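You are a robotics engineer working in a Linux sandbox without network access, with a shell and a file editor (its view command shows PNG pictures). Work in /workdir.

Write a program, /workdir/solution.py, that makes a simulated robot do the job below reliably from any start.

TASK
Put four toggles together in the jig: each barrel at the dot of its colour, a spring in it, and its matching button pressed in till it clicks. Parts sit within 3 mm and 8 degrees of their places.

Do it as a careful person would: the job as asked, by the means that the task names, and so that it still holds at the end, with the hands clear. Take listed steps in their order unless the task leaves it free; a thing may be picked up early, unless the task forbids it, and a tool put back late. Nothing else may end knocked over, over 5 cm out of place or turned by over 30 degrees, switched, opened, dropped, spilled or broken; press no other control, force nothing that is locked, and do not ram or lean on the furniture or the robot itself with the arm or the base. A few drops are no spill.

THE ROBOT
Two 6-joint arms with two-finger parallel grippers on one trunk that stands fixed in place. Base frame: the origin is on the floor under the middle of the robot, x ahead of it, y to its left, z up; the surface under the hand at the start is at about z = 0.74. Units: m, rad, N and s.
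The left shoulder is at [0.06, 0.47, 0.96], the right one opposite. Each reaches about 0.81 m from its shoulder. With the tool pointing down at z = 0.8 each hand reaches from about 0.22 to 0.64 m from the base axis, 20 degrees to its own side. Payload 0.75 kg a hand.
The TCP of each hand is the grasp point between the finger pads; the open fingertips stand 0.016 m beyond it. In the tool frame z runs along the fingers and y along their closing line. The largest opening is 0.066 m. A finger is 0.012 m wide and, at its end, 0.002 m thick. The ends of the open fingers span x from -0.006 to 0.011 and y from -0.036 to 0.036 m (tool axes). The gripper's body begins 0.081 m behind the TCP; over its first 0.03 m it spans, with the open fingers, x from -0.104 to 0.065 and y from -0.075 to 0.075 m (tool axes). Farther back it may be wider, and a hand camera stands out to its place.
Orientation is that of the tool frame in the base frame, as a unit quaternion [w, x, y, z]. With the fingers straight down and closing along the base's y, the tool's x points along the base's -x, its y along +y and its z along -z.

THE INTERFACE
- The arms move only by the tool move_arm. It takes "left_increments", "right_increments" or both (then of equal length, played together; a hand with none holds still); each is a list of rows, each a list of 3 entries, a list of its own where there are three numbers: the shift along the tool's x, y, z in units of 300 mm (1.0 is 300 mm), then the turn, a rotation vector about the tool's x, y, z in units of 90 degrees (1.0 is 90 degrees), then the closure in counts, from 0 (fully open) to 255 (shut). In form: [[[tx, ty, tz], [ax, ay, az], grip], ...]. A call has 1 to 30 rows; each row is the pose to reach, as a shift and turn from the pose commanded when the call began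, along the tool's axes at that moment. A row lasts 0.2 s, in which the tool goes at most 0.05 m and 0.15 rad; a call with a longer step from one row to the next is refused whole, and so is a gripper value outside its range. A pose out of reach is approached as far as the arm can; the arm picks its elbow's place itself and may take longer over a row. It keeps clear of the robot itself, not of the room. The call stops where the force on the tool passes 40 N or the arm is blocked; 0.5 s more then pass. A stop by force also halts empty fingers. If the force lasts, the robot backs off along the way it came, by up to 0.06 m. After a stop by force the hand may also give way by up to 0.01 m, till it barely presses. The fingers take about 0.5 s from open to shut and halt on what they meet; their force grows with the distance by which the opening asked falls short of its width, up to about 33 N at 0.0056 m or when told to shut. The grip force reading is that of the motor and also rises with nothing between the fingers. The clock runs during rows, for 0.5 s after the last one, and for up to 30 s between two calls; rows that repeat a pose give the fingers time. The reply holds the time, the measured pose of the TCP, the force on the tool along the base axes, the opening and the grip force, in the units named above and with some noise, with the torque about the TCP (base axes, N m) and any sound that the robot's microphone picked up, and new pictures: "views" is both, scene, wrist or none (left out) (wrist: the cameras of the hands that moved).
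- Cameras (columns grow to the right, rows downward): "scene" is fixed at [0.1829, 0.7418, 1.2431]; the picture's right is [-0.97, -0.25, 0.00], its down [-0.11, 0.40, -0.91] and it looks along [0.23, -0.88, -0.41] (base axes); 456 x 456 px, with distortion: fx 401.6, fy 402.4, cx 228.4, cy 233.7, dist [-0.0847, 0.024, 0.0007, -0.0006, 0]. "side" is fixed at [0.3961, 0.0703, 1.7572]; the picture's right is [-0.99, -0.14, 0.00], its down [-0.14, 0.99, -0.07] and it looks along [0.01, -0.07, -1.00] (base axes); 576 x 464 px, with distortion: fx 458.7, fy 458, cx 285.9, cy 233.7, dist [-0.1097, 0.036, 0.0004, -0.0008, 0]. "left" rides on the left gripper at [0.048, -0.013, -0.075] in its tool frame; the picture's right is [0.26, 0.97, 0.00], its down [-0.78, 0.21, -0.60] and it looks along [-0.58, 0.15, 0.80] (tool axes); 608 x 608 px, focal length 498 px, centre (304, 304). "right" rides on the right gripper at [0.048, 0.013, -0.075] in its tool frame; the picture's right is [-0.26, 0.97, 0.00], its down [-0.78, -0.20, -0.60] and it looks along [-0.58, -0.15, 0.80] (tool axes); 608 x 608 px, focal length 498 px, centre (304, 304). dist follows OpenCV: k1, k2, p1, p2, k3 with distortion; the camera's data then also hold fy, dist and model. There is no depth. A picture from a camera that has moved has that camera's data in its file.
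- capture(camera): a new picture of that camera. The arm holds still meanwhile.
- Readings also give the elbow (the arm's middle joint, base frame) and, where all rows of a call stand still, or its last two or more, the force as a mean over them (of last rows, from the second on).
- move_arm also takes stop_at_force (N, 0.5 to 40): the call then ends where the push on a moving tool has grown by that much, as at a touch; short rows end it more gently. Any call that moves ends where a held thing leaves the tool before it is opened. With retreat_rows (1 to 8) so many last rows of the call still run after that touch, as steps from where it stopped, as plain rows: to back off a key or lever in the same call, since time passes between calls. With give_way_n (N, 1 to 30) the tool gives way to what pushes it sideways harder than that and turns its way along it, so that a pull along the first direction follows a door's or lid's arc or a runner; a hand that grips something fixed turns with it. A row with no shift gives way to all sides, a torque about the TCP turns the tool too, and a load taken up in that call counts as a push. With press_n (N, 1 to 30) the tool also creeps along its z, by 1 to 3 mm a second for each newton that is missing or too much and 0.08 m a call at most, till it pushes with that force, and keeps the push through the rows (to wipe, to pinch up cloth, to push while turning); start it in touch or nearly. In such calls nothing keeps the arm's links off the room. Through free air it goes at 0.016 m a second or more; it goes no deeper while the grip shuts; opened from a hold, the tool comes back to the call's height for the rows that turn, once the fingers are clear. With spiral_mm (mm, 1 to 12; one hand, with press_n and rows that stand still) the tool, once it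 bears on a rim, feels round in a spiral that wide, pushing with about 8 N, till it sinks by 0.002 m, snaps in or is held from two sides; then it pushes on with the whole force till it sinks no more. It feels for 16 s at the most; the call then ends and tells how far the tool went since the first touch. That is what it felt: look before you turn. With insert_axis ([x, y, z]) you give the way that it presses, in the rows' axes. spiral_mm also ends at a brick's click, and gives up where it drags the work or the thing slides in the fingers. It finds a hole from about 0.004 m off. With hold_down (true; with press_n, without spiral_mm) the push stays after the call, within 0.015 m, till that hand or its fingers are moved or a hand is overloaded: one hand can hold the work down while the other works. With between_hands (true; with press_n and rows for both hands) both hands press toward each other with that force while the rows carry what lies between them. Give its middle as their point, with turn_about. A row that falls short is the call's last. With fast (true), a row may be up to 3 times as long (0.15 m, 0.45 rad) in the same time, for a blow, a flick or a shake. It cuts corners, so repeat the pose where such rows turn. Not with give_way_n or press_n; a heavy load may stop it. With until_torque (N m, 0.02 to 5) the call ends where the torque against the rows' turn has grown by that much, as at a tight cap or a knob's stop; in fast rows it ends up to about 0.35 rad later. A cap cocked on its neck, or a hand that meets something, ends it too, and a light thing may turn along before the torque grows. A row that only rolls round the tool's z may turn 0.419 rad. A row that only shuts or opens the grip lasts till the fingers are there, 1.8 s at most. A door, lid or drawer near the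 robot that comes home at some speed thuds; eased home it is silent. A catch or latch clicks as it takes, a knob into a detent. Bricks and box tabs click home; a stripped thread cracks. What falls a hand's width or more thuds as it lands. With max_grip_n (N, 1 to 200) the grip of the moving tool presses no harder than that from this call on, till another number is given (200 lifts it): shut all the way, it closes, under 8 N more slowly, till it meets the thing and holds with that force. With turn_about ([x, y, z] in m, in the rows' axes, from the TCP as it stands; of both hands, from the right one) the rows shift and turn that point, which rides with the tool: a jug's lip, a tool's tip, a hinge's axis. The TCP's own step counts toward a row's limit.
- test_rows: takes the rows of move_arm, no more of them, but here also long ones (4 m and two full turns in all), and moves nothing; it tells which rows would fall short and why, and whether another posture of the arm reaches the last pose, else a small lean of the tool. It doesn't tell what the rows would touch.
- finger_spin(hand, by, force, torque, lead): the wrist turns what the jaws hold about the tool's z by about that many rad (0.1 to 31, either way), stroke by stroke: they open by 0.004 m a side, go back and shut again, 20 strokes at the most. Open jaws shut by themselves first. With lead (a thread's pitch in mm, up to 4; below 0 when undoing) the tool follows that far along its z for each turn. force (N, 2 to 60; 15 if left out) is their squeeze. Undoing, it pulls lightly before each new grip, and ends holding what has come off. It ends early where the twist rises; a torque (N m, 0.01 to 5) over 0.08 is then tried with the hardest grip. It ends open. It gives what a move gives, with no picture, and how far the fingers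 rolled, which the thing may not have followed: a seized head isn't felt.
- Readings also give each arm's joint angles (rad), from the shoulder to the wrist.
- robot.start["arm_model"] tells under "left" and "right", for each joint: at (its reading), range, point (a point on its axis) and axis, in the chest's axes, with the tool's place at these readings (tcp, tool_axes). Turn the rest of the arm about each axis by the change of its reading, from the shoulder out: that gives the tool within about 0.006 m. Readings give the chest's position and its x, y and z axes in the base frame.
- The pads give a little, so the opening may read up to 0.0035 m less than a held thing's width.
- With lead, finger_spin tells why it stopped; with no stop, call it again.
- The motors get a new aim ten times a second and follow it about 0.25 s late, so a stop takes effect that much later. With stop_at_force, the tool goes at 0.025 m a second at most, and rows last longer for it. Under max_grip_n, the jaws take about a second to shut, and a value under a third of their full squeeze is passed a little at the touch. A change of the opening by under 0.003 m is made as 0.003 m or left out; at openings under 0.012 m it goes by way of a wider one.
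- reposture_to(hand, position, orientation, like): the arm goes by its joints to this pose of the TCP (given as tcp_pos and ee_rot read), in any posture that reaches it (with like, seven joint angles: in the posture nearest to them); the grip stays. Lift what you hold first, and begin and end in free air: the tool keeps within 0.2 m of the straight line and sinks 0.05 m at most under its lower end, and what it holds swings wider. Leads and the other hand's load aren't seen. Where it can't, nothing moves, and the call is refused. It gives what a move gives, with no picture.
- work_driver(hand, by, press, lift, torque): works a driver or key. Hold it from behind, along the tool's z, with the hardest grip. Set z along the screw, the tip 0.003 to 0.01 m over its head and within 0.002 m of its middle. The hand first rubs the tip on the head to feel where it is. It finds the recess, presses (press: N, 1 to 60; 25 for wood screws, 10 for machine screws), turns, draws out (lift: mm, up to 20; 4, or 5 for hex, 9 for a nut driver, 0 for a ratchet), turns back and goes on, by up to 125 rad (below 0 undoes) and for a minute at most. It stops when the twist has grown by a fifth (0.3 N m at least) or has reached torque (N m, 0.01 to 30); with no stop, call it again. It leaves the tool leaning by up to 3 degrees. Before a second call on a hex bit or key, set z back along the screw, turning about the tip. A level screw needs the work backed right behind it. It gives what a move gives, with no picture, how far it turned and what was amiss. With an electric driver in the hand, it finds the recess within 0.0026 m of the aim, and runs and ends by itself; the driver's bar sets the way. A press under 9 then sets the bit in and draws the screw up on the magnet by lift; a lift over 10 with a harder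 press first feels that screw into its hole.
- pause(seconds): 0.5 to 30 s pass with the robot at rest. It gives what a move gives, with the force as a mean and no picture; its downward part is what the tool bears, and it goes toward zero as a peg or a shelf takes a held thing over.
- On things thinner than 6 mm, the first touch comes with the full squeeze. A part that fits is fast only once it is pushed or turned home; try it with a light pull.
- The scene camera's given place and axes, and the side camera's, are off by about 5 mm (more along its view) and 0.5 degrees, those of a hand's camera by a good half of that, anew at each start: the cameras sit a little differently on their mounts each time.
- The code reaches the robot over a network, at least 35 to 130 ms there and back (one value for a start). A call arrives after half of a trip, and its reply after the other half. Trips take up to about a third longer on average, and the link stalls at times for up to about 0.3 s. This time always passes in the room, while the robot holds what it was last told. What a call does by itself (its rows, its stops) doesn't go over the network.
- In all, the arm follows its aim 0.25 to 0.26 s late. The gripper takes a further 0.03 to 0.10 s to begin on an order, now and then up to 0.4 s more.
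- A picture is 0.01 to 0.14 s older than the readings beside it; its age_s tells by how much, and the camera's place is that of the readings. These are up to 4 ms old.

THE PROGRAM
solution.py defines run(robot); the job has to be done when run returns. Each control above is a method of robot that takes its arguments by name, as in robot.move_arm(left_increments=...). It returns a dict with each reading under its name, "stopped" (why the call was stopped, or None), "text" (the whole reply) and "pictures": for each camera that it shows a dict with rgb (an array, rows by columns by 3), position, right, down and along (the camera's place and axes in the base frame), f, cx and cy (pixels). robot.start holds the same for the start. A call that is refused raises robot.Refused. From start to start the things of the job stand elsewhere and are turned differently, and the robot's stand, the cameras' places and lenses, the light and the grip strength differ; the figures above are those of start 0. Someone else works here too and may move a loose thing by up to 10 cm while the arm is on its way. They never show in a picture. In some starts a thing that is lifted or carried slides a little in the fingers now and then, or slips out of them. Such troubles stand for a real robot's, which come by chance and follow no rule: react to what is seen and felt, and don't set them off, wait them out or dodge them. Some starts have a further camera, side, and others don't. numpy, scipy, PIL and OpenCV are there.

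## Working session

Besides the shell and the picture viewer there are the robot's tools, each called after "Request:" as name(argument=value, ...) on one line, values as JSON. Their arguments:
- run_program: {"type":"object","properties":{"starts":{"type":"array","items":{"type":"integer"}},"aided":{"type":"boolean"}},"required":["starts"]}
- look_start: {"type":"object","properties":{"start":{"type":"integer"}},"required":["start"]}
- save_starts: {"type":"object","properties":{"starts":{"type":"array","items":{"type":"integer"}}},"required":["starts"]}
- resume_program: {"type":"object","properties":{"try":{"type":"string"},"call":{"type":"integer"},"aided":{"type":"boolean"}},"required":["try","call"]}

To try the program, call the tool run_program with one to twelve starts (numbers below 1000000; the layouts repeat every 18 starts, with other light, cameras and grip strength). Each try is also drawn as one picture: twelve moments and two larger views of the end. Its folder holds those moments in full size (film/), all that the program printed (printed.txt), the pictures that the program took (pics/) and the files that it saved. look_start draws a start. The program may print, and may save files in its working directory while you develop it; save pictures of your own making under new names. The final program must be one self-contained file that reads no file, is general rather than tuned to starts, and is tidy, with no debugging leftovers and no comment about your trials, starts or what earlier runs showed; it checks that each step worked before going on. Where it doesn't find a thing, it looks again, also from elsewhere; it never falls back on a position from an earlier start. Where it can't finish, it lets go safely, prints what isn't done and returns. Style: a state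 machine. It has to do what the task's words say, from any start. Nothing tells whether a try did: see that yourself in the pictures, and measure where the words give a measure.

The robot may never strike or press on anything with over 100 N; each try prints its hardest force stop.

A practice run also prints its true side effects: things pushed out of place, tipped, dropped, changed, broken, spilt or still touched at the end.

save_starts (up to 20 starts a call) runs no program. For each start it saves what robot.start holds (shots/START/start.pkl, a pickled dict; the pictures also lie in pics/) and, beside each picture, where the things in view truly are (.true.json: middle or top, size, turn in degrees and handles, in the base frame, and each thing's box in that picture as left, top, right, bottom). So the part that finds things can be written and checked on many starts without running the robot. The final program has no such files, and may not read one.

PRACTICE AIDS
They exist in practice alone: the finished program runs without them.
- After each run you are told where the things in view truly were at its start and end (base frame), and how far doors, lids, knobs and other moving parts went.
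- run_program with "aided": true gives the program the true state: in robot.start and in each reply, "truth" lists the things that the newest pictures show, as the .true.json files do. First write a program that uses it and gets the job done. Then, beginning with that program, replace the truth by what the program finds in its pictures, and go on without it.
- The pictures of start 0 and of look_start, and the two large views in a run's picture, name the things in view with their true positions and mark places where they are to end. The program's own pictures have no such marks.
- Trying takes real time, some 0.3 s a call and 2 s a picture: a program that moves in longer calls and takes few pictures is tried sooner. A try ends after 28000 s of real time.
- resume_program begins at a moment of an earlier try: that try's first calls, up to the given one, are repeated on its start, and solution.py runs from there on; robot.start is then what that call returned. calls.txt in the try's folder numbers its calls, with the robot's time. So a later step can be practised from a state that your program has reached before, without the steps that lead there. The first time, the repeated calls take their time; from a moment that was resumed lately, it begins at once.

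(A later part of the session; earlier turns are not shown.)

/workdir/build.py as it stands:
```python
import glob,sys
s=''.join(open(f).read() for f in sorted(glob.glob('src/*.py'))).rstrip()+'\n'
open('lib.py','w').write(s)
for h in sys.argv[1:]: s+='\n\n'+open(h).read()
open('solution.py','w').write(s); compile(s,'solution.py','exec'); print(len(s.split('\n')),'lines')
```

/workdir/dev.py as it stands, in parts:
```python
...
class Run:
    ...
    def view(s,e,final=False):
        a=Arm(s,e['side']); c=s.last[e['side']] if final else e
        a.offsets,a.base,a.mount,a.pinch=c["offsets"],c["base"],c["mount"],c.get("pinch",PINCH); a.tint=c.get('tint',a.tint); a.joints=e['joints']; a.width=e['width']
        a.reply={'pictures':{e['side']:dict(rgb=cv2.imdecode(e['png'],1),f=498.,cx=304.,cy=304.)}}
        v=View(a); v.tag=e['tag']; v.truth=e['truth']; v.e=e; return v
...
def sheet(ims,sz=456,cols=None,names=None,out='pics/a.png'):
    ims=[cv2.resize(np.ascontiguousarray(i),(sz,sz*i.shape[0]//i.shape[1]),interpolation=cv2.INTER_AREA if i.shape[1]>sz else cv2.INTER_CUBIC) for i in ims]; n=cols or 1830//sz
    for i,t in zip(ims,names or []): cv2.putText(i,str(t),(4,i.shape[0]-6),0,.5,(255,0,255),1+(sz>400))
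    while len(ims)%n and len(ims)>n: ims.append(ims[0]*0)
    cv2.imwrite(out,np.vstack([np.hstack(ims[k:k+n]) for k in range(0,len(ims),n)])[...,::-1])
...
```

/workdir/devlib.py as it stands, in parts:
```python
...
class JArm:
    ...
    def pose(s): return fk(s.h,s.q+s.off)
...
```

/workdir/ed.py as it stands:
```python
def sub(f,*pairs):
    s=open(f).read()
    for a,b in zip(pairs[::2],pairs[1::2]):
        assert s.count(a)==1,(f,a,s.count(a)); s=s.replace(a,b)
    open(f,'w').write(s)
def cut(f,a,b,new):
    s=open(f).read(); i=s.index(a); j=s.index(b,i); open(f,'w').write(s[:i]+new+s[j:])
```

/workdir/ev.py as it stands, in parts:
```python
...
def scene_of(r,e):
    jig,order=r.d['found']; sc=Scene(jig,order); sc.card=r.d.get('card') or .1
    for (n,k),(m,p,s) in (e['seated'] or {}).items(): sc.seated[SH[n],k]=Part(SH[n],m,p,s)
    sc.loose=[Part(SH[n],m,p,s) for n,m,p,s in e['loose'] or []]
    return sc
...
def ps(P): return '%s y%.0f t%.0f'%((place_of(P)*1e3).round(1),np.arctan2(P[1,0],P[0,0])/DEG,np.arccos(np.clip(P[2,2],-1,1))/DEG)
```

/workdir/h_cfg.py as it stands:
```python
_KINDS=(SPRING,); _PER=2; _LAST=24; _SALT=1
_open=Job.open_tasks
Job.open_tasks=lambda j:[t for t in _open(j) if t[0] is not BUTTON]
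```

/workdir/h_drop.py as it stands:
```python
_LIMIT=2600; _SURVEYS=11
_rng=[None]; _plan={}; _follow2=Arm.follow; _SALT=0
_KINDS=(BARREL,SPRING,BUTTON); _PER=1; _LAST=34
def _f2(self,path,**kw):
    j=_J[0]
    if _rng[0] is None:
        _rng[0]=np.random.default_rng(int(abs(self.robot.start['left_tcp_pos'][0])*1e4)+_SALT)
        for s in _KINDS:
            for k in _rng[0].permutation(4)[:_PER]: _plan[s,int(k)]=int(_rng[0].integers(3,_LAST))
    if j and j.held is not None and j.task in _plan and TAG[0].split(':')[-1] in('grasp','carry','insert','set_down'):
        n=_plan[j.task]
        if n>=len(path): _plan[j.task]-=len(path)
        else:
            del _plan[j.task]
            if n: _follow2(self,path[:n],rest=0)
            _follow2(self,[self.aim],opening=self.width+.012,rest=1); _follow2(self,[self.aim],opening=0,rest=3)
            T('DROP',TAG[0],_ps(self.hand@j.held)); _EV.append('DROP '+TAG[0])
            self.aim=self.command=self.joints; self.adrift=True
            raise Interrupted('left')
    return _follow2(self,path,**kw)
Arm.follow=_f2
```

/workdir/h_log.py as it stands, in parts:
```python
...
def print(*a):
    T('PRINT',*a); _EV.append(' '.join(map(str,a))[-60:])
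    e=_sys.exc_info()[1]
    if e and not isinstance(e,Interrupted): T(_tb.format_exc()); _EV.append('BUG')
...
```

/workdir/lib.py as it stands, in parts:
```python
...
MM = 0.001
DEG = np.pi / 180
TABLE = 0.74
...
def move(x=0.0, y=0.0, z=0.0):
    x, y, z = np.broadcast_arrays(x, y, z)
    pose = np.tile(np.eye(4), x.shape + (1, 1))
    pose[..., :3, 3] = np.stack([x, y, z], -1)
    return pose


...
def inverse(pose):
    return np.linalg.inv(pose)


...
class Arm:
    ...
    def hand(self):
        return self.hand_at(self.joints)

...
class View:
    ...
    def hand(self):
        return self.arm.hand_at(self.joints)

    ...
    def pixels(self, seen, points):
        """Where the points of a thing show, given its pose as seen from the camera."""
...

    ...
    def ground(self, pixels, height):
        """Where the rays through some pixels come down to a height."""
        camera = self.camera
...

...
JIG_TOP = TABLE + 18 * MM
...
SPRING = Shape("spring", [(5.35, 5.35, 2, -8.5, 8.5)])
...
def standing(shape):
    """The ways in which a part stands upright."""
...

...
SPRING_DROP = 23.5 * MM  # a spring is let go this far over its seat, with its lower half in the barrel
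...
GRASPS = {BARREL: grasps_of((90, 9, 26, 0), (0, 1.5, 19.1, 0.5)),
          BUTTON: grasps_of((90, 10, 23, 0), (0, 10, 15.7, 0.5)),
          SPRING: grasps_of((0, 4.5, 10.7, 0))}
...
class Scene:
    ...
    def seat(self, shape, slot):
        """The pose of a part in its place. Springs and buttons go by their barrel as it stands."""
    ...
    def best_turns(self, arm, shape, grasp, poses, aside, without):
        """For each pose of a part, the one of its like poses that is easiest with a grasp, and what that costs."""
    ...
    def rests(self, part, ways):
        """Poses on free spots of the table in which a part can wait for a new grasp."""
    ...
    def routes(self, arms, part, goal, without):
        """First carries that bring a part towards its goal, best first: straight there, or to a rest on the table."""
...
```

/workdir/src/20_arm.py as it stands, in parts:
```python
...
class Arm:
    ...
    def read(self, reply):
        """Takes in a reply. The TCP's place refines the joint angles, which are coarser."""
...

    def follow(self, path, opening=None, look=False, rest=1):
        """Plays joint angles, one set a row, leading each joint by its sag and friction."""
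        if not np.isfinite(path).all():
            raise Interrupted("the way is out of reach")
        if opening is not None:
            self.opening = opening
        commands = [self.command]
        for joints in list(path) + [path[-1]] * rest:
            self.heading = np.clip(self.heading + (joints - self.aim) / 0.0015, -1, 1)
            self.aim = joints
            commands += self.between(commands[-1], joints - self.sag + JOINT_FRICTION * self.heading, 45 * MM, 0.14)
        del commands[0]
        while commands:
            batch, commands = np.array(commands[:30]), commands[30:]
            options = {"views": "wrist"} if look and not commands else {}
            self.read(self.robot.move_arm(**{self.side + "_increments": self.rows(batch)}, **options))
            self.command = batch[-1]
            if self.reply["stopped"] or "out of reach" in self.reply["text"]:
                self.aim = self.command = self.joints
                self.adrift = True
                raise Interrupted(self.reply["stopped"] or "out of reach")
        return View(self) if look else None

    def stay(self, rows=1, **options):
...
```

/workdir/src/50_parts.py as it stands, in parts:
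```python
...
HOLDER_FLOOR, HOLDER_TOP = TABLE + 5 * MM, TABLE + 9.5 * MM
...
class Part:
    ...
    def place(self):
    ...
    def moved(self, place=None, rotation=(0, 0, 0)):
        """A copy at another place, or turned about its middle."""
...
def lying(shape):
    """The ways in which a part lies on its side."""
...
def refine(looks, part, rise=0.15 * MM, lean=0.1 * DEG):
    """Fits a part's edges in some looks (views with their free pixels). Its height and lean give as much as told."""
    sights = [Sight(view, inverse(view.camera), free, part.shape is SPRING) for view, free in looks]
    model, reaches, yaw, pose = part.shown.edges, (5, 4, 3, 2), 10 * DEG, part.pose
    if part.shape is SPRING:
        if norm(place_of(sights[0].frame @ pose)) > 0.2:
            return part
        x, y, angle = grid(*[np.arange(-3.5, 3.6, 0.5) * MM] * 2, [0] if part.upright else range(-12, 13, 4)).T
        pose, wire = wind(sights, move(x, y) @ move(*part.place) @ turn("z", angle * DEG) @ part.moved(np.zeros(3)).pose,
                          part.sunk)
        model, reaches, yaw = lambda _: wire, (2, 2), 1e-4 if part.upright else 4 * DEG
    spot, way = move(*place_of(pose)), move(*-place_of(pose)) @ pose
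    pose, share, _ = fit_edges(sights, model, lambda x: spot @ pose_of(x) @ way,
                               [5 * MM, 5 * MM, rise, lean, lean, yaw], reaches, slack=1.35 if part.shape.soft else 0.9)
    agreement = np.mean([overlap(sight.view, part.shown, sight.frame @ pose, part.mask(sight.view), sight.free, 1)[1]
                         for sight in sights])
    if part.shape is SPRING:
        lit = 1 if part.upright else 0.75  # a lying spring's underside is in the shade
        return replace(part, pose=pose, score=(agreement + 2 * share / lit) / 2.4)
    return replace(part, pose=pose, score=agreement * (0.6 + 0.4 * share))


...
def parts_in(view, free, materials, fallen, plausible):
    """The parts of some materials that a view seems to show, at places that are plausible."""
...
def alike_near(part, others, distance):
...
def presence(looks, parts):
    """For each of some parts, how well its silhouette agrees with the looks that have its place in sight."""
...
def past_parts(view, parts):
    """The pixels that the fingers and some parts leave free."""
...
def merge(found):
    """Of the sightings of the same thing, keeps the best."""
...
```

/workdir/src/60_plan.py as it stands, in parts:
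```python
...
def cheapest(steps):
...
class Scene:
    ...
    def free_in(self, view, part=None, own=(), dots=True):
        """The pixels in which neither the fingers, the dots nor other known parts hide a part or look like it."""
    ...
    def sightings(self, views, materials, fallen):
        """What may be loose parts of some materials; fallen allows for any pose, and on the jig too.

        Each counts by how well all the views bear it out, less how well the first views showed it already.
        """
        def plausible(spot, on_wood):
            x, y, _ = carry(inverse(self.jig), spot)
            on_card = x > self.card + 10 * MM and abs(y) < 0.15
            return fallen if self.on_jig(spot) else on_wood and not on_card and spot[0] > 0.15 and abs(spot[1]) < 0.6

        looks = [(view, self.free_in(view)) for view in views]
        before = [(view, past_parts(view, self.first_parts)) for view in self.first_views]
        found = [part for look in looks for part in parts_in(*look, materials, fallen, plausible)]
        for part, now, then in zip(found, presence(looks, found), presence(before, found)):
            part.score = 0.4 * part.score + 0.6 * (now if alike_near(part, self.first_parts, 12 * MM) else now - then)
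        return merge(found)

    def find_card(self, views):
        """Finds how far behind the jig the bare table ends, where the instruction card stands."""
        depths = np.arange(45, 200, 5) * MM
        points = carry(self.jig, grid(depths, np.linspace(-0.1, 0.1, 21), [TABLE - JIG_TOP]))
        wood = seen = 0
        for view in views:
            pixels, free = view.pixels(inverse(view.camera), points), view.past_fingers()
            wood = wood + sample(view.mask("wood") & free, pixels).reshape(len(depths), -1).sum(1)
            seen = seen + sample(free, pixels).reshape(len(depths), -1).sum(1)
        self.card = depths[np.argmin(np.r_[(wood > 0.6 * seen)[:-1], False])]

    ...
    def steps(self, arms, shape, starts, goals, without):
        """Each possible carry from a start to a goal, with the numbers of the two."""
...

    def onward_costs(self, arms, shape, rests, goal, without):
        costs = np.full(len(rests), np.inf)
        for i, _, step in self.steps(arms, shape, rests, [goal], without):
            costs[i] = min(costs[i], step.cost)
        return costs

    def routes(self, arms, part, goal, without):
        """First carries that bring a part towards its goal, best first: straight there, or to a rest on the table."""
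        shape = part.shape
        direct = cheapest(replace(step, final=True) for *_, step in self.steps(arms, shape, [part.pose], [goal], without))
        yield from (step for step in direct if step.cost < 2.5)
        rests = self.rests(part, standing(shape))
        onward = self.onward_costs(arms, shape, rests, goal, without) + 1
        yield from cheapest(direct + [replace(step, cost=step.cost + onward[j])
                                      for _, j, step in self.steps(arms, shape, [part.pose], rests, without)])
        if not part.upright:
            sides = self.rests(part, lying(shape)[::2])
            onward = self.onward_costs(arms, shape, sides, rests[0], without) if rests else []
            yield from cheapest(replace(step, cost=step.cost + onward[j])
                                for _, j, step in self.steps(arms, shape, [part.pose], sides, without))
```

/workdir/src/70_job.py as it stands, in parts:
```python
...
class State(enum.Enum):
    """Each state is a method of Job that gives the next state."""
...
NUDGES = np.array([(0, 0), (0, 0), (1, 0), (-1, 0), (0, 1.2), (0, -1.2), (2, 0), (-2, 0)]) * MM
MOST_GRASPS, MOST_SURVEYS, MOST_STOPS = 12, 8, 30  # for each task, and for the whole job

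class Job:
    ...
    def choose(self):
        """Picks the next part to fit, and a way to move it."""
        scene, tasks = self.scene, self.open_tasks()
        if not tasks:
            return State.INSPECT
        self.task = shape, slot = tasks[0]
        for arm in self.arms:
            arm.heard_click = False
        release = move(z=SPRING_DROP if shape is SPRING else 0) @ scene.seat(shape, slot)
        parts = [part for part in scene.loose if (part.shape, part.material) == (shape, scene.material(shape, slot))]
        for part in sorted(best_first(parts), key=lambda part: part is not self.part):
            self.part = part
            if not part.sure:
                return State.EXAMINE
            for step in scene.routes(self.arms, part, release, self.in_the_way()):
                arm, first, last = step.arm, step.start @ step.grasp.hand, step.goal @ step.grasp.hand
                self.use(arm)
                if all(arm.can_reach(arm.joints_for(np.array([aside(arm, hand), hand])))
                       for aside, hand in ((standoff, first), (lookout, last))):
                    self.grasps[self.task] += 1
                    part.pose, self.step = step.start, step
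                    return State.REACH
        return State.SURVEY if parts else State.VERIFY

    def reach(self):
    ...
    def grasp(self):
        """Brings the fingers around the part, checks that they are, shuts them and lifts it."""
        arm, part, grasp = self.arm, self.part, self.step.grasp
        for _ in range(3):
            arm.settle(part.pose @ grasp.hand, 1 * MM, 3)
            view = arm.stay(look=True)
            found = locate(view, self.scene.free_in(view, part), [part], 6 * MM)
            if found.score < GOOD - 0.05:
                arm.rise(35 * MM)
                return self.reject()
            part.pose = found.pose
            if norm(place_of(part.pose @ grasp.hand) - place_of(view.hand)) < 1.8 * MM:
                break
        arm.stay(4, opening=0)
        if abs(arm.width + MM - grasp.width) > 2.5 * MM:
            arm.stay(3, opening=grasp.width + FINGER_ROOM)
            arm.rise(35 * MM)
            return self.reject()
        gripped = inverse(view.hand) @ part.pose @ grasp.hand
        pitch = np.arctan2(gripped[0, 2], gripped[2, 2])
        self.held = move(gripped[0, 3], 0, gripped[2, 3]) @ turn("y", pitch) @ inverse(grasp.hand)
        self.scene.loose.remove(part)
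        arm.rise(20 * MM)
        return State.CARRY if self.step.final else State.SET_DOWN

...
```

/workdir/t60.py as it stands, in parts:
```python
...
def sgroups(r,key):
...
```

```bash
cd /workdir && cat t60.py t61.py; for s in 14 16 5 7; do echo "=== $s"; grep -n "DROP" -A14 runs/020_start$s/trace.txt | grep -v "settle\|lower\|rim_share" | cut -c1-250 | head -34; done
```

```text
from ev import *
import lib,time
def world(r):
    jig=r.d['found'][0]; L=[t for e in [r.start]+r.log for t in e['truth'] or [] if t['name']=='oval cord lock']
    return jig@move(-(.038+L[0]['centre'][0]),-(.272+L[0]['centre'][1]),-JIG_TOP) if L else np.eye(4)
def sgroups(r,key):
    G=[];last=None;lc=0
    for e in r.log:
        if e['tag'].endswith(key):
            if last!=e['tag']: G.append([])
            if e['png'] is not None: G[-1].append(e)
        last=e['tag']
    return G
def first(r):
    V=[r.view(e,True) for side in('left','right') for e in [e for e in r.log if e['side']==side and e['png'] is not None][:3]]
    V+=[r.view(e) for e in r.log if e['tag']=='find_all' and e['png'] is not None]
    return V,scene_of(r,[e for e in r.log if e['tag'].endswith('reach')][0]).loose
def truths(r,g,W):
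    T={}
    for e in g:
        for t in e['truth'] or []:
            w=t['name'].split()
            if 'toggle' in w and w[-1] in SH:
                c=carry(W,t['centre']); T[w[0],w[-1],tuple((c[:2]/.01).round())]=(SH[w[-1]],'steel' if w[-1]=='spring' else w[0],c,t['tilt'])
    return list(T.values())
if __name__=='__main__':
  for name in sys.argv[1:]:
    r=Run(name); W=world(r); FV,FP=first(r)
    for g in sgroups(r,':survey')[:6]:
        V=[r.view(e) for e in g]; sc=scene_of(r,g[-1]); sc.first_views,sc.first_parts=FV,FP; T=truths(r,g,W); t0=time.time()
        mats=sorted({sc.material(*t) for t in TASKS if t not in sc.seated})
        F=sc.sightings(V,mats,True); o=[];bad=[]
        for p in best_first(F):
            t=[t for t in T if t[1]==p.material and norm((t[2]-p.place)[:2])<.012 and not (t[0] is SPRING and abs(t[2][2]-.759)<.002)]
            if not t: bad.append('%s%s%s%.2f'%(str(p)[0],p.shape.name[:2],(p.place[:2]*1e3).astype(int),p.score))
            elif t[0][3]>10 or not p.upright or t[0][0] is not p.shape: o.append('%s%s%s t%d %.2f'%(str(p)[0],p.shape.name[:2],'' if t[0][0] is p.shape else '!',t[0][3],p.score))
            else: o.append('%.2f'%p.score)
        print(name[4:],g[0]['tag'][:3],'%.0fs'%(time.time()-t0),' '.join(o),'| FALSE',' '.join(bad[:4]),flush=True); del V; gc.collect()
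    del r; gc.collect()
from t60 import *
ims=[];names=[]
for name in sys.argv[1:]:
    r=Run(name); W=world(r)
    for g in sgroups(r,':examine'):
        if g[0]['tag'][:2]!='sp' or len(g)<2: continue
        V=[r.view(e) for e in g]; sc=scene_of(r,g[0]); T=[t for t in truths(r,g,W) if t[0] is SPRING]; t0=time.time()
        p=[q for q in sc.loose if q.shape is SPRING and norm(q.place-place_of(g[0]['part'][2]))<1e-4][0]
        L=[(v,sc.free_in(v,p)) for v in V]; f=identify(L,p); e=min([f.place-t[2] for t in T if t[3]>45] or [np.ones(3)],key=norm)
        single=[round(float(locate(*l,[f],6*MM).score),2) for l in L]
        print(name[4:],'%.0fs'%(time.time()-t0),ps(f.pose),'%.2f'%f.score,single,(e*1e3).round(1) if norm(e)<.01 else 'FALSE',flush=True)
        if norm(e)<.01: ims+=[draw(v,f,200,int(.016*498/.16)) for v in V[:3]]
    del r; gc.collect()
sheet(ims,200,9)
=== 14
89:DROP sp0:carry [308.   31.8 809.8] y-101 t0
90-PRINT The step 'carry' ended early: left
91-sp0:recover call 163 real 201
92-sp0:survey call 165 real 203
93-    take_stock rbu [ 284 -122] 0.91; ybu [347 -97] 0.90; gbu [303 -78] 0.87; ssp [273  99] 0.86; ssp [258  29] 0.85; bbu [ 329 -141] 0.83; ssp [266  64] 0.82; ssp [302  13] 0.60 L?
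94-== spring slot 0 left cost 0.3 yaw -105>-90 tilt 10>10 w11 
95-sp0:reach call 186 real 258
96-    locate spring [273.9  99.3 753.5] y-105 t0 k2 s0.96 | err[-0.  -0.1  0.5] dy0 tt0
97-sp0:grasp call 187 real 261
99-    locate spring [273.8  99.  753.5] y-105 t0 k2 s1.04 | err[-0.1 -0.4  0.5] dy0 tt0
100-sp0:carry call 194 real 268
101-    in_fingers d [-0.7  0.  -0.3  0.  -2.   0. ] s1 w9.6 | err[-0.5 -1.7 -1.2] dy0 tt1
102-    locate red barrel [431.9 120.1 765. ] y89 t0 k10 s0.91 | err[ 0.   0.3 -0. ] dy-1 tt0
103-sp0:insert call 195 real 271
--
123:DROP sp1:carry [260.5  26.3 797.6] y-90 t0
124-PRINT The step 'carry' ended early: left
125-sp1:recover call 232 real 313
126-sp1:survey call 234 real 314
127-    take_stock ybu [347 -96] 0.92; rbu [ 284 -123] 0.91; gbu [302 -77] 0.88; bbu [ 328 -142] 0.83; ssp [265  65] 0.70?; ssp [304  13] 0.59 L?; ssp [272  30] 0.57 L?
128-sp1:examine call 252 real 378
129-    identify n3 spring [265.8  65.8 755.7] y174 t21 k0 s0.80 | err[-0.2  0.4  0.7] dy0 tt21
130-== spring slot 1 right cost 0.4 yaw 84>90 tilt 9>30 w11 
131-sp1:reach call 264 real 466
132-    locate spring [265.8  64.7 755.7] y85 t21 k0 s0.90 | err[-0.2 -0.7  0.7] dy0 tt21
133-sp1:grasp call 266 real 471
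135-    locate spring [265.8  64.5 755.7] y85 t21 k0 s0.98 | err[-0.2 -1.   0.7] dy0 tt21
136-sp1:carry call 272 real 477
137-    in_fingers d [-1.1  0.   1.1  0.   0.   0. ] s1 w9.6 | err[-0.3  0.6  0.7] dy0 tt0
=== 16
240:DROP sp0:grasp [325.   65.7 773. ] y-60 t0
241-PRINT The step 'grasp' ended early: left
242-sp0:recover call 175 real 238
243-sp0:survey call 177 real 239
244-    take_stock ybu [ 275 -139] 0.91; rbu [ 239 -197] 0.90; gbu [ 227 -152] 0.83; ssp [311 -38] 0.82; ssp [315  -2] 0.82; bbu [ 285 -186] 0.80; ssp [318  33] 0.80?; ssp [321  61] 0.62?
245-== spring slot 0 left cost 0.1 yaw -60>-90 tilt 15>15 w11 
246-sp0:reach call 198 real 297
247-    locate spring [311.9 -39.  753.5] y-60 t0 k2 s0.80 | err[0.9 1.  0.5] dy0 tt0
248-sp0:grasp call 200 real 301
250-    locate spring [312.4 -39.6 753.7] y-60 t0 k2 s0.83 | err[1.4 0.4 0.7] dy0 tt0
251-sp0:carry call 206 real 307
252-    in_fingers d [ 0.7  0.   0.3  0.  -4.   0. ] s1 w9.9 | err[ 0.9 -0.3 -1.4] dy0 tt4
253-    locate red barrel [438.   70.2 764.9] y89 t0 k10 s0.91 | err[ 0.   1.2 -0.1] dy-1 tt0
254-sp0:insert call 207 real 311
--
274:DROP sp1:carry [315.8  -3.5 774.8] y-60 t0
275-PRINT The step 'carry' ended early: left
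276-sp1:recover call 242 real 348
277-sp1:survey call 244 real 350
278-    take_stock ybu [ 275 -139] 0.91; rbu [ 238 -197] 0.90; ssp [315  -2] 0.86; gbu [ 226 -152] 0.83; ssp [318  33] 0.82; bbu [ 286 -186] 0.80; ssp [320  60] 0.65?
279-== spring slot 1 left cost 0.1 yaw -60>-90 tilt 15>15 w11 
280-sp1:reach call 265 real 436
281-    locate spring [315.4  -3.2 753.5] y-60 t0 k2 s0.79 | err[1.4 0.8 0.5] dy0 tt0
282-sp1:grasp call 267 real 440
284-    locate spring [315.7  -3.3 753.6] y-60 t0 k2 s0.78 | err[1.7 0.7 0.6] dy0 tt0
285-sp1:carry call 272 real 445
286-    in_fingers d [0. 0. 0. 0. 0. 0.] s1 w9.8 | err[ 0.6  1.1 -0.8] dy0 tt0
287-    locate yellow barrel [437.8  18.4 764.9] y90 t0 k10 s0.85 | err[ 0.8  1.4 -0.1] dy-0 tt0
288-sp1:insert call 273 real 448
=== 5
157:DROP sp2:grasp [406.9 -51.9 765. ] y75 t0
158-PRINT The step 'grasp' ended early: left
159-sp2:recover call 281 real 342
160-sp2:survey call 283 real 343
161-    take_stock ybu [ 375 -197] 0.89; rbu [ 347 -260] 0.88; gbu [ 330 -215] 0.87; bbu [ 392 -242] 0.81; ssp [395 -87] 0.79?; ssp [411 -48] 0.50 L?
162-sp2:examine call 301 real 388
163-    identify n3 spring [395.8 -87.5 753.6] y0 t0 k2 s0.82 | err[ 0.5 -0.1  0.6] dy0 tt0
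164-== spring slot 2 right cost 0.3 yaw 90>90 tilt 20>20 w11 
165-sp2:reach call 310 real 462
166-    locate spring [395.7 -86.9 753.6] y90 t0 k2 s0.88 | err[0.3 0.5 0.6] dy0 tt0
167-sp2:grasp call 311 real 464
169-    locate spring [395.7 -86.9 753.7] y90 t0 k2 s0.92 | err[0.3 0.5 0.7] dy0 tt0
170-sp2:carry call 316 real 468
171-    in_fingers d [-1.4  0.  -0.   0.  -0.   0. ] s1 w9.7 | err[ 0.5  1.5 -0.6] dy0 tt1
=== 7
313:DROP sp1:carry [ 443.1 -166.9  814.7] y90 t0
314-PRINT The step 'carry' ended early: left
315-sp1:recover call 202 real 268
316-sp1:survey call 204 real 269
317-    take_stock ybu [ 409 -290] 0.90; gbu [ 360 -291] 0.90; rbu [ 363 -338] 0.90; bbu [ 410 -338] 0.83; ssp [ 395 -114] 0.78?; ssp [ 391 -150] 0.77?; ssp [ 434 -161] 0.65 L?
318-sp1:examine call 222 real 313
319-    identify n3 spring [ 395.9 -115.2  753.5] y-0 t0 k2 s0.89 | err[ 0.  -0.6  0.5] dy0 tt0
320-== spring slot 1 right cost 0.2 yaw 45>89 tilt 10>10 w11 
321-sp1:reach call 231 real 361
322-    locate spring [ 395.5 -115.6  753.5] y45 t0 k2 s0.89 | err[-0.4 -0.9  0.5] dy0 tt0
323-sp1:grasp call 232 real 363
325-    locate spring [ 395.9 -115.3  753.5] y45 t0 k2 s0.92 | err[-0.  -0.6  0.5] dy0 tt0
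326-sp1:carry call 239 real 370
327-    in_fingers d [-0.9  0.  -0.4  0.  -0.   0. ] s1 w9.4 | err[-0.   0.2 -0.4] dy0 tt1
--
348:DROP sp2:grasp [ 391.6 -150.1  767.6] y75 t0
349-PRINT The step 'grasp' ended early: left
350-sp2:recover call 274 real 466
351-sp2:survey call 276 real 467
352-    take_stock ybu [ 410 -289] 0.91; rbu [ 363 -337] 0.90; gbu [ 362 -289] 0.89; bbu [ 410 -337] 0.83; ssp [ 390 -150] 0.78?; ssp [ 432 -162] 0.64 L?
353-sp2:examine call 294 real 506
354-    identify n3 spring [ 390.4 -151.3  753.5] y-0 t0 k2 s0.86 | err[-0.  -0.6  0.5] dy0 tt0
355-== spring slot 2 right cost 0.2 yaw 75>88 tilt 10>10 w11 
356-sp2:reach call 303 real 563
357-    locate spring [ 390.6 -150.9  753.5] y75 t0 k2 s0.89 | err[ 0.1 -0.3  0.5] dy0 tt0
358-sp2:grasp call 304 real 565
360-    locate spring [ 390.2 -150.8  753.5] y75 t0 k2 s0.92 | err[-0.2 -0.2  0.5] dy0 tt0
361-sp2:carry call 309 real 570
362-    in_fingers d [-0.1  0.  -1.   0.  -0.   0. ] s1 w9.5 | err[-0.1  0.5 -0.2] dy0 tt0
```

```bash
cd /workdir && for s in 14 16 5 7 9; do echo "=== $s"; grep -v "settle\|lower\|rim_share\|calib\|can_reach" runs/020_start$s/trace.txt | awk '/sp3:/{f=1} f' | grep -v "^sp\|^ba" | cut -c1-150 | sed 's/[ygrb]bu \[[^]]*\] [0-9.]*?*; *//g' | head -22; done
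```

```text
=== 14
    identify n3 spring [438.3 -33.2 781.2] y22 t67 k0 s0.57 | err[  6.2 -50.   22.2] dy0 tt180
    take_stock ssp [300  14] 0.49 L?
    identify n3 spring [303.5  13.2 745.6] y166 t90 k0 s0.67 | err[-0.6 -0.3 -0.4] dy0 tt90
    take_stock ssp [ 246 -238] 0.49 L?
    identify n3 spring [ 248.1 -225.5  730.7] y-75 t85 k0 s0.20 | err[ -56.  -239.   -15.3] dy0 tt90
    take_stock gbu [304 -78] 0.74?
    locate blue barrel [433.5 -36.6 765. ] y90 t0 k10 s0.92 | err[-0.7  0.6  0. ] dy0 tt0
    locate blue barrel [433.8 -37.2 764.9] y91 t0 k10 s0.88 | err[-0.4 -0.  -0.1] dy0 tt0
    steel_share 0.000 n31
    locate blue barrel [433.6 -37.5 764.9] y89 t0 k10 s0.89 | err[-0.6 -0.3 -0.1] dy-1 tt0
    steel_share 0.000 n34
    take_stock ssp [ 162 -530] 0.59 L?
    take_stock bbu [ 329 -141] 0.85
    locate blue barrel [434.9 -36.7 765.2] y90 t0 k10 s0.91 | err[0.7 0.5 0.2] dy0 tt0
    locate blue barrel [435.2 -36.9 765.1] y90 t0 k10 s0.84 | err[1.  0.3 0.1] dy0 tt0
    steel_share 0.000 n55
    locate blue barrel [433.8 -37.3 765.2] y93 t0 k10 s0.84 | err[-0.4 -0.1  0.2] dy3 tt0
    steel_share 0.000 n44
    take_stock ssp [429 158] 0.47 L?
    identify n3 spring [422.8 155.7 754.4] y-36 t39 k0 s0.27 | err[-10.1  35.9  -4.6] dy0 tt0
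    take_stock rbu [ 284 -121] 0.70
    locate blue barrel [434.9 -36.7 765.2] y90 t0 k10 s0.91 | err[0.7 0.5 0.2] dy0 tt0
=== 16
    identify n3 spring [321.9  60.7 755.5] y170 t90 k0 s0.73 | err[0.9 1.7 1.5] dy0 tt89
== spring slot 3 left cost 2.6 yaw 80>-90 tilt -40>50 w11 
    locate spring [324.5  60.8 755.4] y-98 t90 k0 s0.65 | err[3.5 1.8 1.4] dy0 tt89
    take_stock ssp [461   5] 0.52 L?
    identify n3 spring [456.   -3.7 756.5] y0 t0 k10 s0.01 | err[ 18.  -19.7  -2.5] dy0 tt0
    take_stock ssp [322  59] 0.50 L?
    identify n3 spring [321.8  60.5 755.4] y172 t90 k0 s0.69 | err[0.8 1.5 1.4] dy0 tt89
    take_stock ssp [ 198 -231] 0.60 L?
    identify n2 spring [ 144.3 -230.5  748.5] y0 t0 k0 s0.63 | err[-176.7 -289.5   -5.5] dy0 tt89
    take_stock gbu [ 228 -150] 0.84
    locate blue barrel [438.  -85.7 765. ] y90 t0 k10 s0.93 | err[1.  2.3 0. ] dy0 tt0
    locate blue barrel [438.2 -85.2 765.2] y90 t0 k10 s0.93 | err[1.2 2.8 0.2] dy0 tt0
    steel_share 0.000 n55
    locate blue barrel [437.9 -85.5 765.3] y92 t0 k10 s0.84 | err[0.9 2.5 0.3] dy2 tt0
    steel_share 0.000 n67
    take_stock ssp [632  62] 0.51 L?
    identify n3 spring [640.7  48.3 770.4] y-97 t66 k0 s0.22 | err[203.7 -19.7  11.4] dy0 tt0
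    take_stock gbu [ 228 -151] 0.70
    locate blue barrel [437.9 -85.7 765.1] y90 t0 k10 s0.94 | err[0.9 2.3 0.1] dy0 tt0
    locate blue barrel [438.2 -85.6 765.3] y90 t0 k10 s0.94 | err[1.2 2.4 0.3] dy0 tt0
    steel_share 0.000 n58
    locate blue barrel [438.2 -85.6 765.4] y92 t0 k10 s0.86 | err[1.2 2.4 0.4] dy2 tt0
=== 5
    identify n3 spring [412.3 -55.8 755.1] y75 t90 k0 s0.77 | err[-0.1 -0.4  1.1] dy0 tt88
== spring slot 3 right cost 2.7 yaw 165>89 tilt -40>50 w11 
    locate spring [410.8 -56.7 755. ] y-19 t90 k0 s0.71 | err[-1.6 -1.3  1. ] dy0 tt88
    take_stock ssp [412 -48] 0.52 L?
    identify n3 spring [412.2 -56.  755. ] y74 t90 k0 s0.79 | err[-0.2 -0.6  1. ] dy0 tt88
== spring slot 3 right cost 2.7 yaw 164>89 tilt -40>50 w11 
    locate spring [411.2 -55.1 755. ] y-14 t90 k0 s0.70 | err[-1.2  0.3  1. ] dy0 tt88
    take_stock gbu [ 331 -215] 0.89
    locate blue barrel [ 539.6 -136.4  764.8] y87 t0 k10 s0.82 | err[-0.7  0.2 -0.2] dy-2 tt0
    locate blue barrel [ 540.6 -136.5  764.9] y90 t0 k10 s0.92 | err[ 0.3  0.1 -0.1] dy1 tt0
    take_stock ssp [ 303 -281] 0.60 L?
    identify n3 spring [ 323.3 -273.5  745.3] y20 t90 k0 s0.19 | err[ -89.1 -218.1   -8.7] dy0 tt88
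    take_stock gbu [ 331 -215] 0.86
    locate blue barrel [ 539.8 -136.3  764.8] y87 t0 k10 s0.82 | err[-0.5  0.3 -0.2] dy-2 tt0
    take_stock bbu [ 391 -243] 0.86
    locate blue barrel [ 541. -137.  765.] y89 t0 k10 s0.91 | err[ 0.7 -0.4 -0. ] dy-0 tt0
    locate blue barrel [ 541.2 -137.1  764.9] y89 t0 k10 s0.86 | err[ 0.9 -0.5 -0.1] dy-0 tt0
    steel_share 0.000 n25
    locate blue barrel [ 540.7 -136.4  765. ] y90 t0 k10 s0.88 | err[ 0.4  0.2 -0. ] dy2 tt0
    steel_share 0.000 n48
    take_stock gbu [ 331 -215] 0.88
    locate blue barrel [ 540.2 -136.4  764.8] y87 t0 k10 s0.84 | err[-0.1  0.2 -0.2] dy-2 tt0
=== 7
    identify n3 spring [ 432.9 -163.6  745.8] y69 t90 k0 s0.84 | err[-0.4 -0.4 -0.2] dy0 tt90
    take_stock ssp [ 433 -164] 0.64 L?
    identify n3 spring [ 433.2 -163.6  745.5] y70 t90 k0 s0.84 | err[-0.1 -0.4 -0.5] dy0 tt90
    take_stock ssp [ 433 -163] 0.65 L?
    identify n3 spring [ 433.2 -163.5  745.8] y70 t90 k0 s0.85 | err[-0.1 -0.4 -0.2] dy0 tt90
    take_stock ssp [ 433 -164] 0.64 L?
    identify n3 spring [ 433.1 -163.6  745.7] y70 t90 k0 s0.81 | err[-0.2 -0.4 -0.3] dy0 tt90
    take_stock ssp [ 434 -162] 0.63 L?
    identify n3 spring [ 433.2 -163.4  745.6] y71 t90 k0 s0.85 | err[-0.1 -0.3 -0.4] dy0 tt90
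    take_stock ssp [ 433 -165] 0.63 L?
    identify n3 spring [ 433.  -163.4  745.5] y70 t90 k0 s0.86 | err[-0.3 -0.2 -0.5] dy0 tt90
    take_stock ssp [ 433 -165] 0.65 L?
    identify n3 spring [ 432.8 -163.5  745.8] y69 t90 k0 s0.81 | err[-0.4 -0.4 -0.2] dy0 tt90
    take_stock ssp [ 432 -166] 0.64 L?
    identify n3 spring [ 432.8 -163.9  745.6] y67 t90 k0 s0.81 | err[-0.5 -0.7 -0.4] dy0 tt90
    take_stock ssp [ 434 -164] 0.64 L?
PRINT Not done: the spring of the blue toggle, the button of the red toggle, the button of the yellow toggle, the button of the green toggle, the butt
=== 9
```

```bash
cd /workdir && cat > t65.py <<'E'
from t60 import *
r=Run('020_start7'); G=sgroups(r,':survey'); g=G[3]; V=[r.view(e) for e in g]
e=[e for e in r.log if e['tag']=='sp3:examine'][-1]
sc=scene_of(r,e); sc.views=V
arms=[r.view([x for x in r.log if x['side']==s and x['png'] is not None][-1]).arm for s in('left','right')]
p=[q for q in sc.loose if q.shape is SPRING][0]; print(ps(p.pose),p.pose[:3,2], ps(sc.jig))
for q in sc.loose: print(q,ps(q.pose))
t0=time.time(); R=sc.rests(p,standing(SPRING)); print([ps(x) for x in R],time.time()-t0)
wo=[p]+[v for (s,k),v in sc.seated.items() if k==3]
for a in arms:
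    for gr in GRASPS[SPRING]:
        f,c=sc.best_turns(a,SPRING,gr,[p.pose],standoff,wo)
        if np.isfinite(c[0]): print(a.side,'lean %.0f'%(np.arctan2(gr.hand[0,2],-gr.hand[2,2])/DEG),'%.1f'%c[0])
t0=time.time()
for s in sc.routes(arms,p,move(z=SPRING_DROP)@sc.seat(SPRING,3),wo): print(s.arm.side,s.cost,s.final,ps(s.goal))
print(time.time()-t0)
sheet([v.rgb for v in V],440,4)
E
timeout 300 python3 t65.py
```

```text
[ 432.7 -166.3  745.3] y75 t90 [ 0.9659 -0.2588  0.    ] [ 533.3 -164.5  758. ] y-1 t0
blue button [ 410.1 -338.2  758.8] y85 t0
yellow button [ 409.9 -290.3  758.8] y85 t0
green button [ 361.6 -290.7  758.8] y86 t0
spring [ 432.7 -166.3  745.3] y75 t90
['[360.   -0.  748.5] y0 t0', '[320.   40.  748.5] y0 t0', '[400.   40.  748.5] y0 t0', '[320.  -40.  748.5] y0 t0'] 0.6737978458404541
right lean -50 2.0
right lean -45 2.1
right lean -110 1.2
right lean -90 0.8
right lean -70 1.4
right lean 70 1.2
right lean 90 0.8
right lean 110 1.4
right lean 135 2.1
right 4.6355481602737285 True [ 531.5 -242.2  782.4] y-90 t0
right 4.700051088752309 True [ 531.5 -242.2  782.4] y-90 t0
right 5.466402092794376 True [ 531.5 -242.2  782.4] y90 t180
2.3883137702941895
```

View /workdir/pics/a.png

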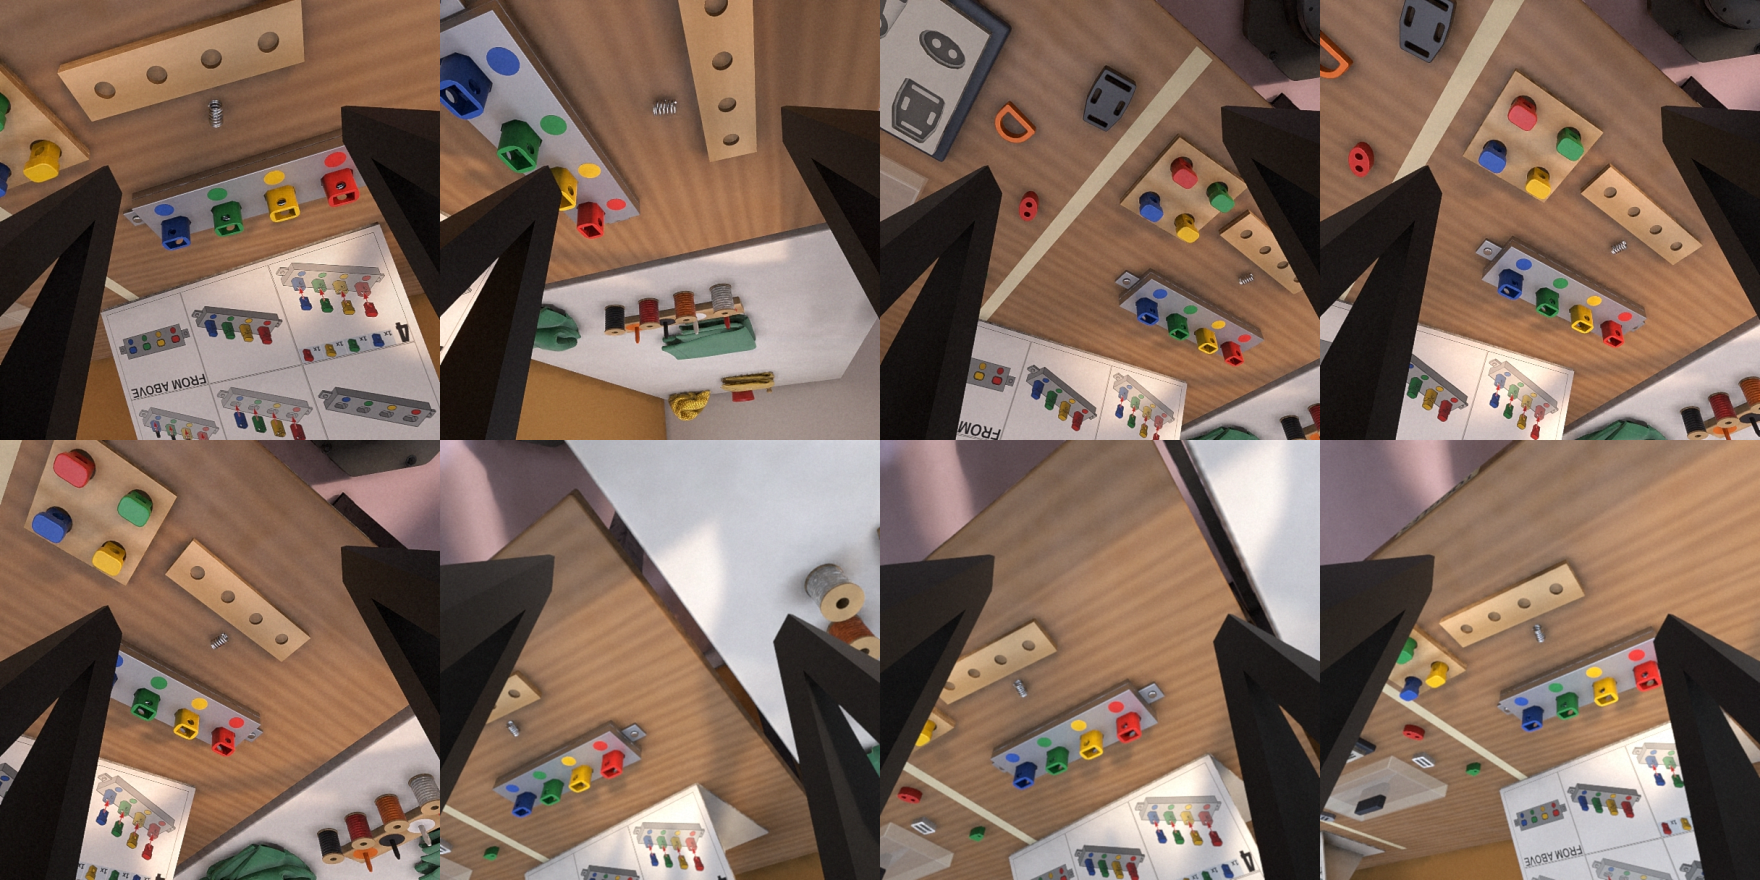

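```bash
cd /workdir && cat > e1.py <<'E'
from ed import *
sub('src/20_arm.py',
"def follow(self, path, opening=None, look=False, rest=1):","def follow(self, path, opening=None, look=False, rest=1, **options):",
"""            options = {"views": "wrist"} if look and not commands else {}
""","""            if look and not commands:
                options["views"] = "wrist"
""")
sub('src/50_parts.py',"score=(agreement + 2 * share / lit) / 2.4)","score=agreement / 2 + share / lit)")
cut('src/60_plan.py',"        looks = [(view, self.free_in(view)) for view in views]","    def find_card",
'''        looks = [(view, self.free_in(view)) for view in views]
        before = [(view, past_parts(view, self.first_parts)) for view in self.first_views]
        rises = np.subtract([TABLE, HOLDER_TOP, JIG_TOP] if fallen else [TABLE], TABLE)
        guesses = [part.moved(view.ground(view.pixels(inverse(view.camera), part.place), part.place[2] + rise))
                   for view, free in looks for part in parts_in(view, free, materials, fallen, plausible)
                   for rise in rises]
        nows = np.reshape(presence(looks, guesses), (-1, len(rises)))
        found = [guesses[k * len(rises) + np.argmax(now - 2 * rises)] for k, now in enumerate(nows)]
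        for part, now, then in zip(found, nows.max(1), presence(before, found)):
            known = alike_near(part, self.first_parts, 12 * MM)
            part.score = 0.4 * min(part.score, 1) + 0.6 * (now if known else now - then)
        return merge(found)

''')
cut('src/60_plan.py',"    def onward_costs","\x00" if 0 else "    def routes",
'''    def via(self, arms, part, rests, goals, without):
        """Carries to rests on the table, each with the cost of going on from there to one of some goals."""
        onward = np.full(len(rests), np.inf)
        for i, _, step in self.steps(arms, part.shape, rests, goals, without):
            onward[i] = min(onward[i], step.cost + 1)
        return [replace(step, cost=step.cost + onward[j])
                for _, j, step in self.steps(arms, part.shape, [part.pose], rests, without)]

''')
s=open('src/60_plan.py').read(); i=s.index("        rests = self.rests(part, standing(shape))\n        onward")
open('src/60_plan.py','w').write(s[:i]+'''        rests = self.rests(part, standing(shape))
        yield from cheapest(direct + self.via(arms, part, rests, [goal], without))
        if not part.upright:
            sides = self.rests(part, lying(shape)[::1 if shape is SPRING else 2])
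            yield from cheapest(self.via(arms, part, sides, [goal] + rests[:1], without))


''')
sub('src/70_job.py',
"""        return State.SURVEY if parts else State.VERIFY
""","""        self.rejected += map(replace, parts)
        return State.SURVEY if parts else State.VERIFY
""",
"        arm.stay(4, opening=0)\n","        arm.stay(4, opening=0, max_grip_n=GENTLE_GRIP if part.shape is SPRING else FULL_GRIP)\n",
"""        arm.rise(20 * MM)
        return State.CARRY if self.step.final""","""        arm.rise(8 * MM)
        arm.rise(12 * MM, max_grip_n=FULL_GRIP)
        return State.CARRY if self.step.final""",
"MOST_GRASPS, MOST_SURVEYS","GENTLE_GRIP, FULL_GRIP = 6, 200  # N; a hard pinch on a spring jolts the others in their holder\nMOST_GRASPS, MOST_SURVEYS")
E
python3 e1.py && python3 build.py && timeout 300 python3 t65.py | tail -22 && timeout 550 python3 t60.py 020_start14 020_start16
```

```text
1811 lines
right lean -90 0.8
right lean -70 1.4
right lean 70 1.2
right lean 90 0.8
right lean 110 1.4
right lean 135 2.1
right 4.6355481602737285 True [ 531.5 -242.2  782.4] y-90 t0
right 4.700051088752309 True [ 531.5 -242.2  782.4] y-90 t0
right 5.466402092794376 True [ 531.5 -242.2  782.4] y90 t180
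right 9.670532877423913 False [360.   -0.  745.3] y-147 t90
right 9.67944200639699 False [360.   -0.  745.3] y-132 t90
right 9.705767372745088 False [360.   -0.  745.3] y-72 t90
right 9.720254367805868 False [360.   -0.  745.3] y-117 t90
right 9.728618152808934 False [320.  -40.  745.3] y-132 t90
right 9.739677030134125 False [360.   -0.  745.3] y-87 t90
right 9.758111989616035 False [360.   -0.  745.3] y-57 t90
right 9.763521648929242 False [320.  -40.  745.3] y-117 t90
right 9.789223076758942 False [320.  -40.  745.3] y-147 t90
right 9.822318833300667 False [320.  -40.  745.3] y-102 t90
right 9.834804888537336 False [320.  -40.  745.3] y-87 t90
right 9.87098477231785 False [320.   40.  745.3] y-117 t90
2.7286884784698486
start14 sp0 22s 0.91 0.90 0.87 0.86 0.85 0.83 0.82 ssp t90 0.60 | FALSE ssp[454  -2]0.49 ssp[452  46]0.48 ssp[ 466 -296]0.40 ssp[424 -76]0.37
start14 sp1 24s 0.92 0.91 0.88 0.83 ssp t21 0.70 ssp t90 0.62 ssp t90 0.59 | FALSE ssp[452  44]0.44 ssp[454  -1]0.42 gbu[ 529 -233]0.35 ssp[ 254 -200]0.34
start14 sp2 24s 0.91 0.90 0.88 0.83 ssp t90 0.60 ssp t90 0.60 | FALSE ssp[454  -2]0.49 ssp[453  55]0.42 ssp[454  28]0.41 ssp[423 -76]0.38
start14 sp3 19s 0.91 0.90 0.87 0.85 ssp t90 0.61 | FALSE ssp[452  38]0.38 ssp[454  -3]0.37 ssp[584 -75]0.32 ssp[585  46]0.31
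start14 sp3 20s 0.90 0.88 0.88 0.85 ssp t90 0.57 | FALSE rbu[478 420]0.76 ssp[ 246 -238]0.50 ssp[428 159]0.47 ssp[572  48]0.39
start14 sp3 14s 0.92 0.89 0.86 0.74 ssp t90 0.63 | FALSE gbu[ 531 -233]0.35 ssp[ 629 -253]0.31 rbu[ 394 -229]0.27 ssp[427 -78]0.26
start16 sp0 22s 0.91 0.90 0.83 0.82 0.82 0.80 0.80 ssp t89 0.62 | FALSE ssp[ 198 -229]0.62 ssp[457  39]0.49 ssp[458  -6]0.44 ssp[460  54]0.37
start16 sp1 25s 0.91 0.90 0.86 0.83 0.82 0.80 ssp t89 0.65 | FALSE ssp[458  -7]0.48 ssp[ 205 -229]0.48 ssp[458 -59]0.47 ssp[ 469 -344]0.37
start16 sp3 19s 0.91 0.90 0.83 0.79 ssp t89 0.58 | FALSE ssp[459  -5]0.62 ssp[ 203 -205]0.61 rbu[ 399 -277]0.38 ssp[460  53]0.36
start16 sp3 15s 0.91 0.90 0.89 ssp t89 0.62 | FALSE rbu[ 400 -279]0.34 ssp[ 549 -211]0.33 ssp[ 427 -127]0.32 ssp[433 109]0.31
start16 sp3 11s 0.87 0.85 0.83 0.79 ssp t89 0.62 | FALSE ssp[ 198 -231]0.60 rba[492 375]0.42 rbu[ 399 -276]0.40 gbu[ 529 -278]0.27
start16 sp3 27s 0.91 0.90 0.85 0.84 ssp t89 0.60 | FALSE ssp[ 376 -506]0.55 gbu[ 533 -277]0.44 ssp[461  -7]0.43 ssp[460 -85]0.41
```

```bash
cd /workdir && python3 build.py h_log.py h_drop.py h_cfg.py
```

```text
1924 lines
```

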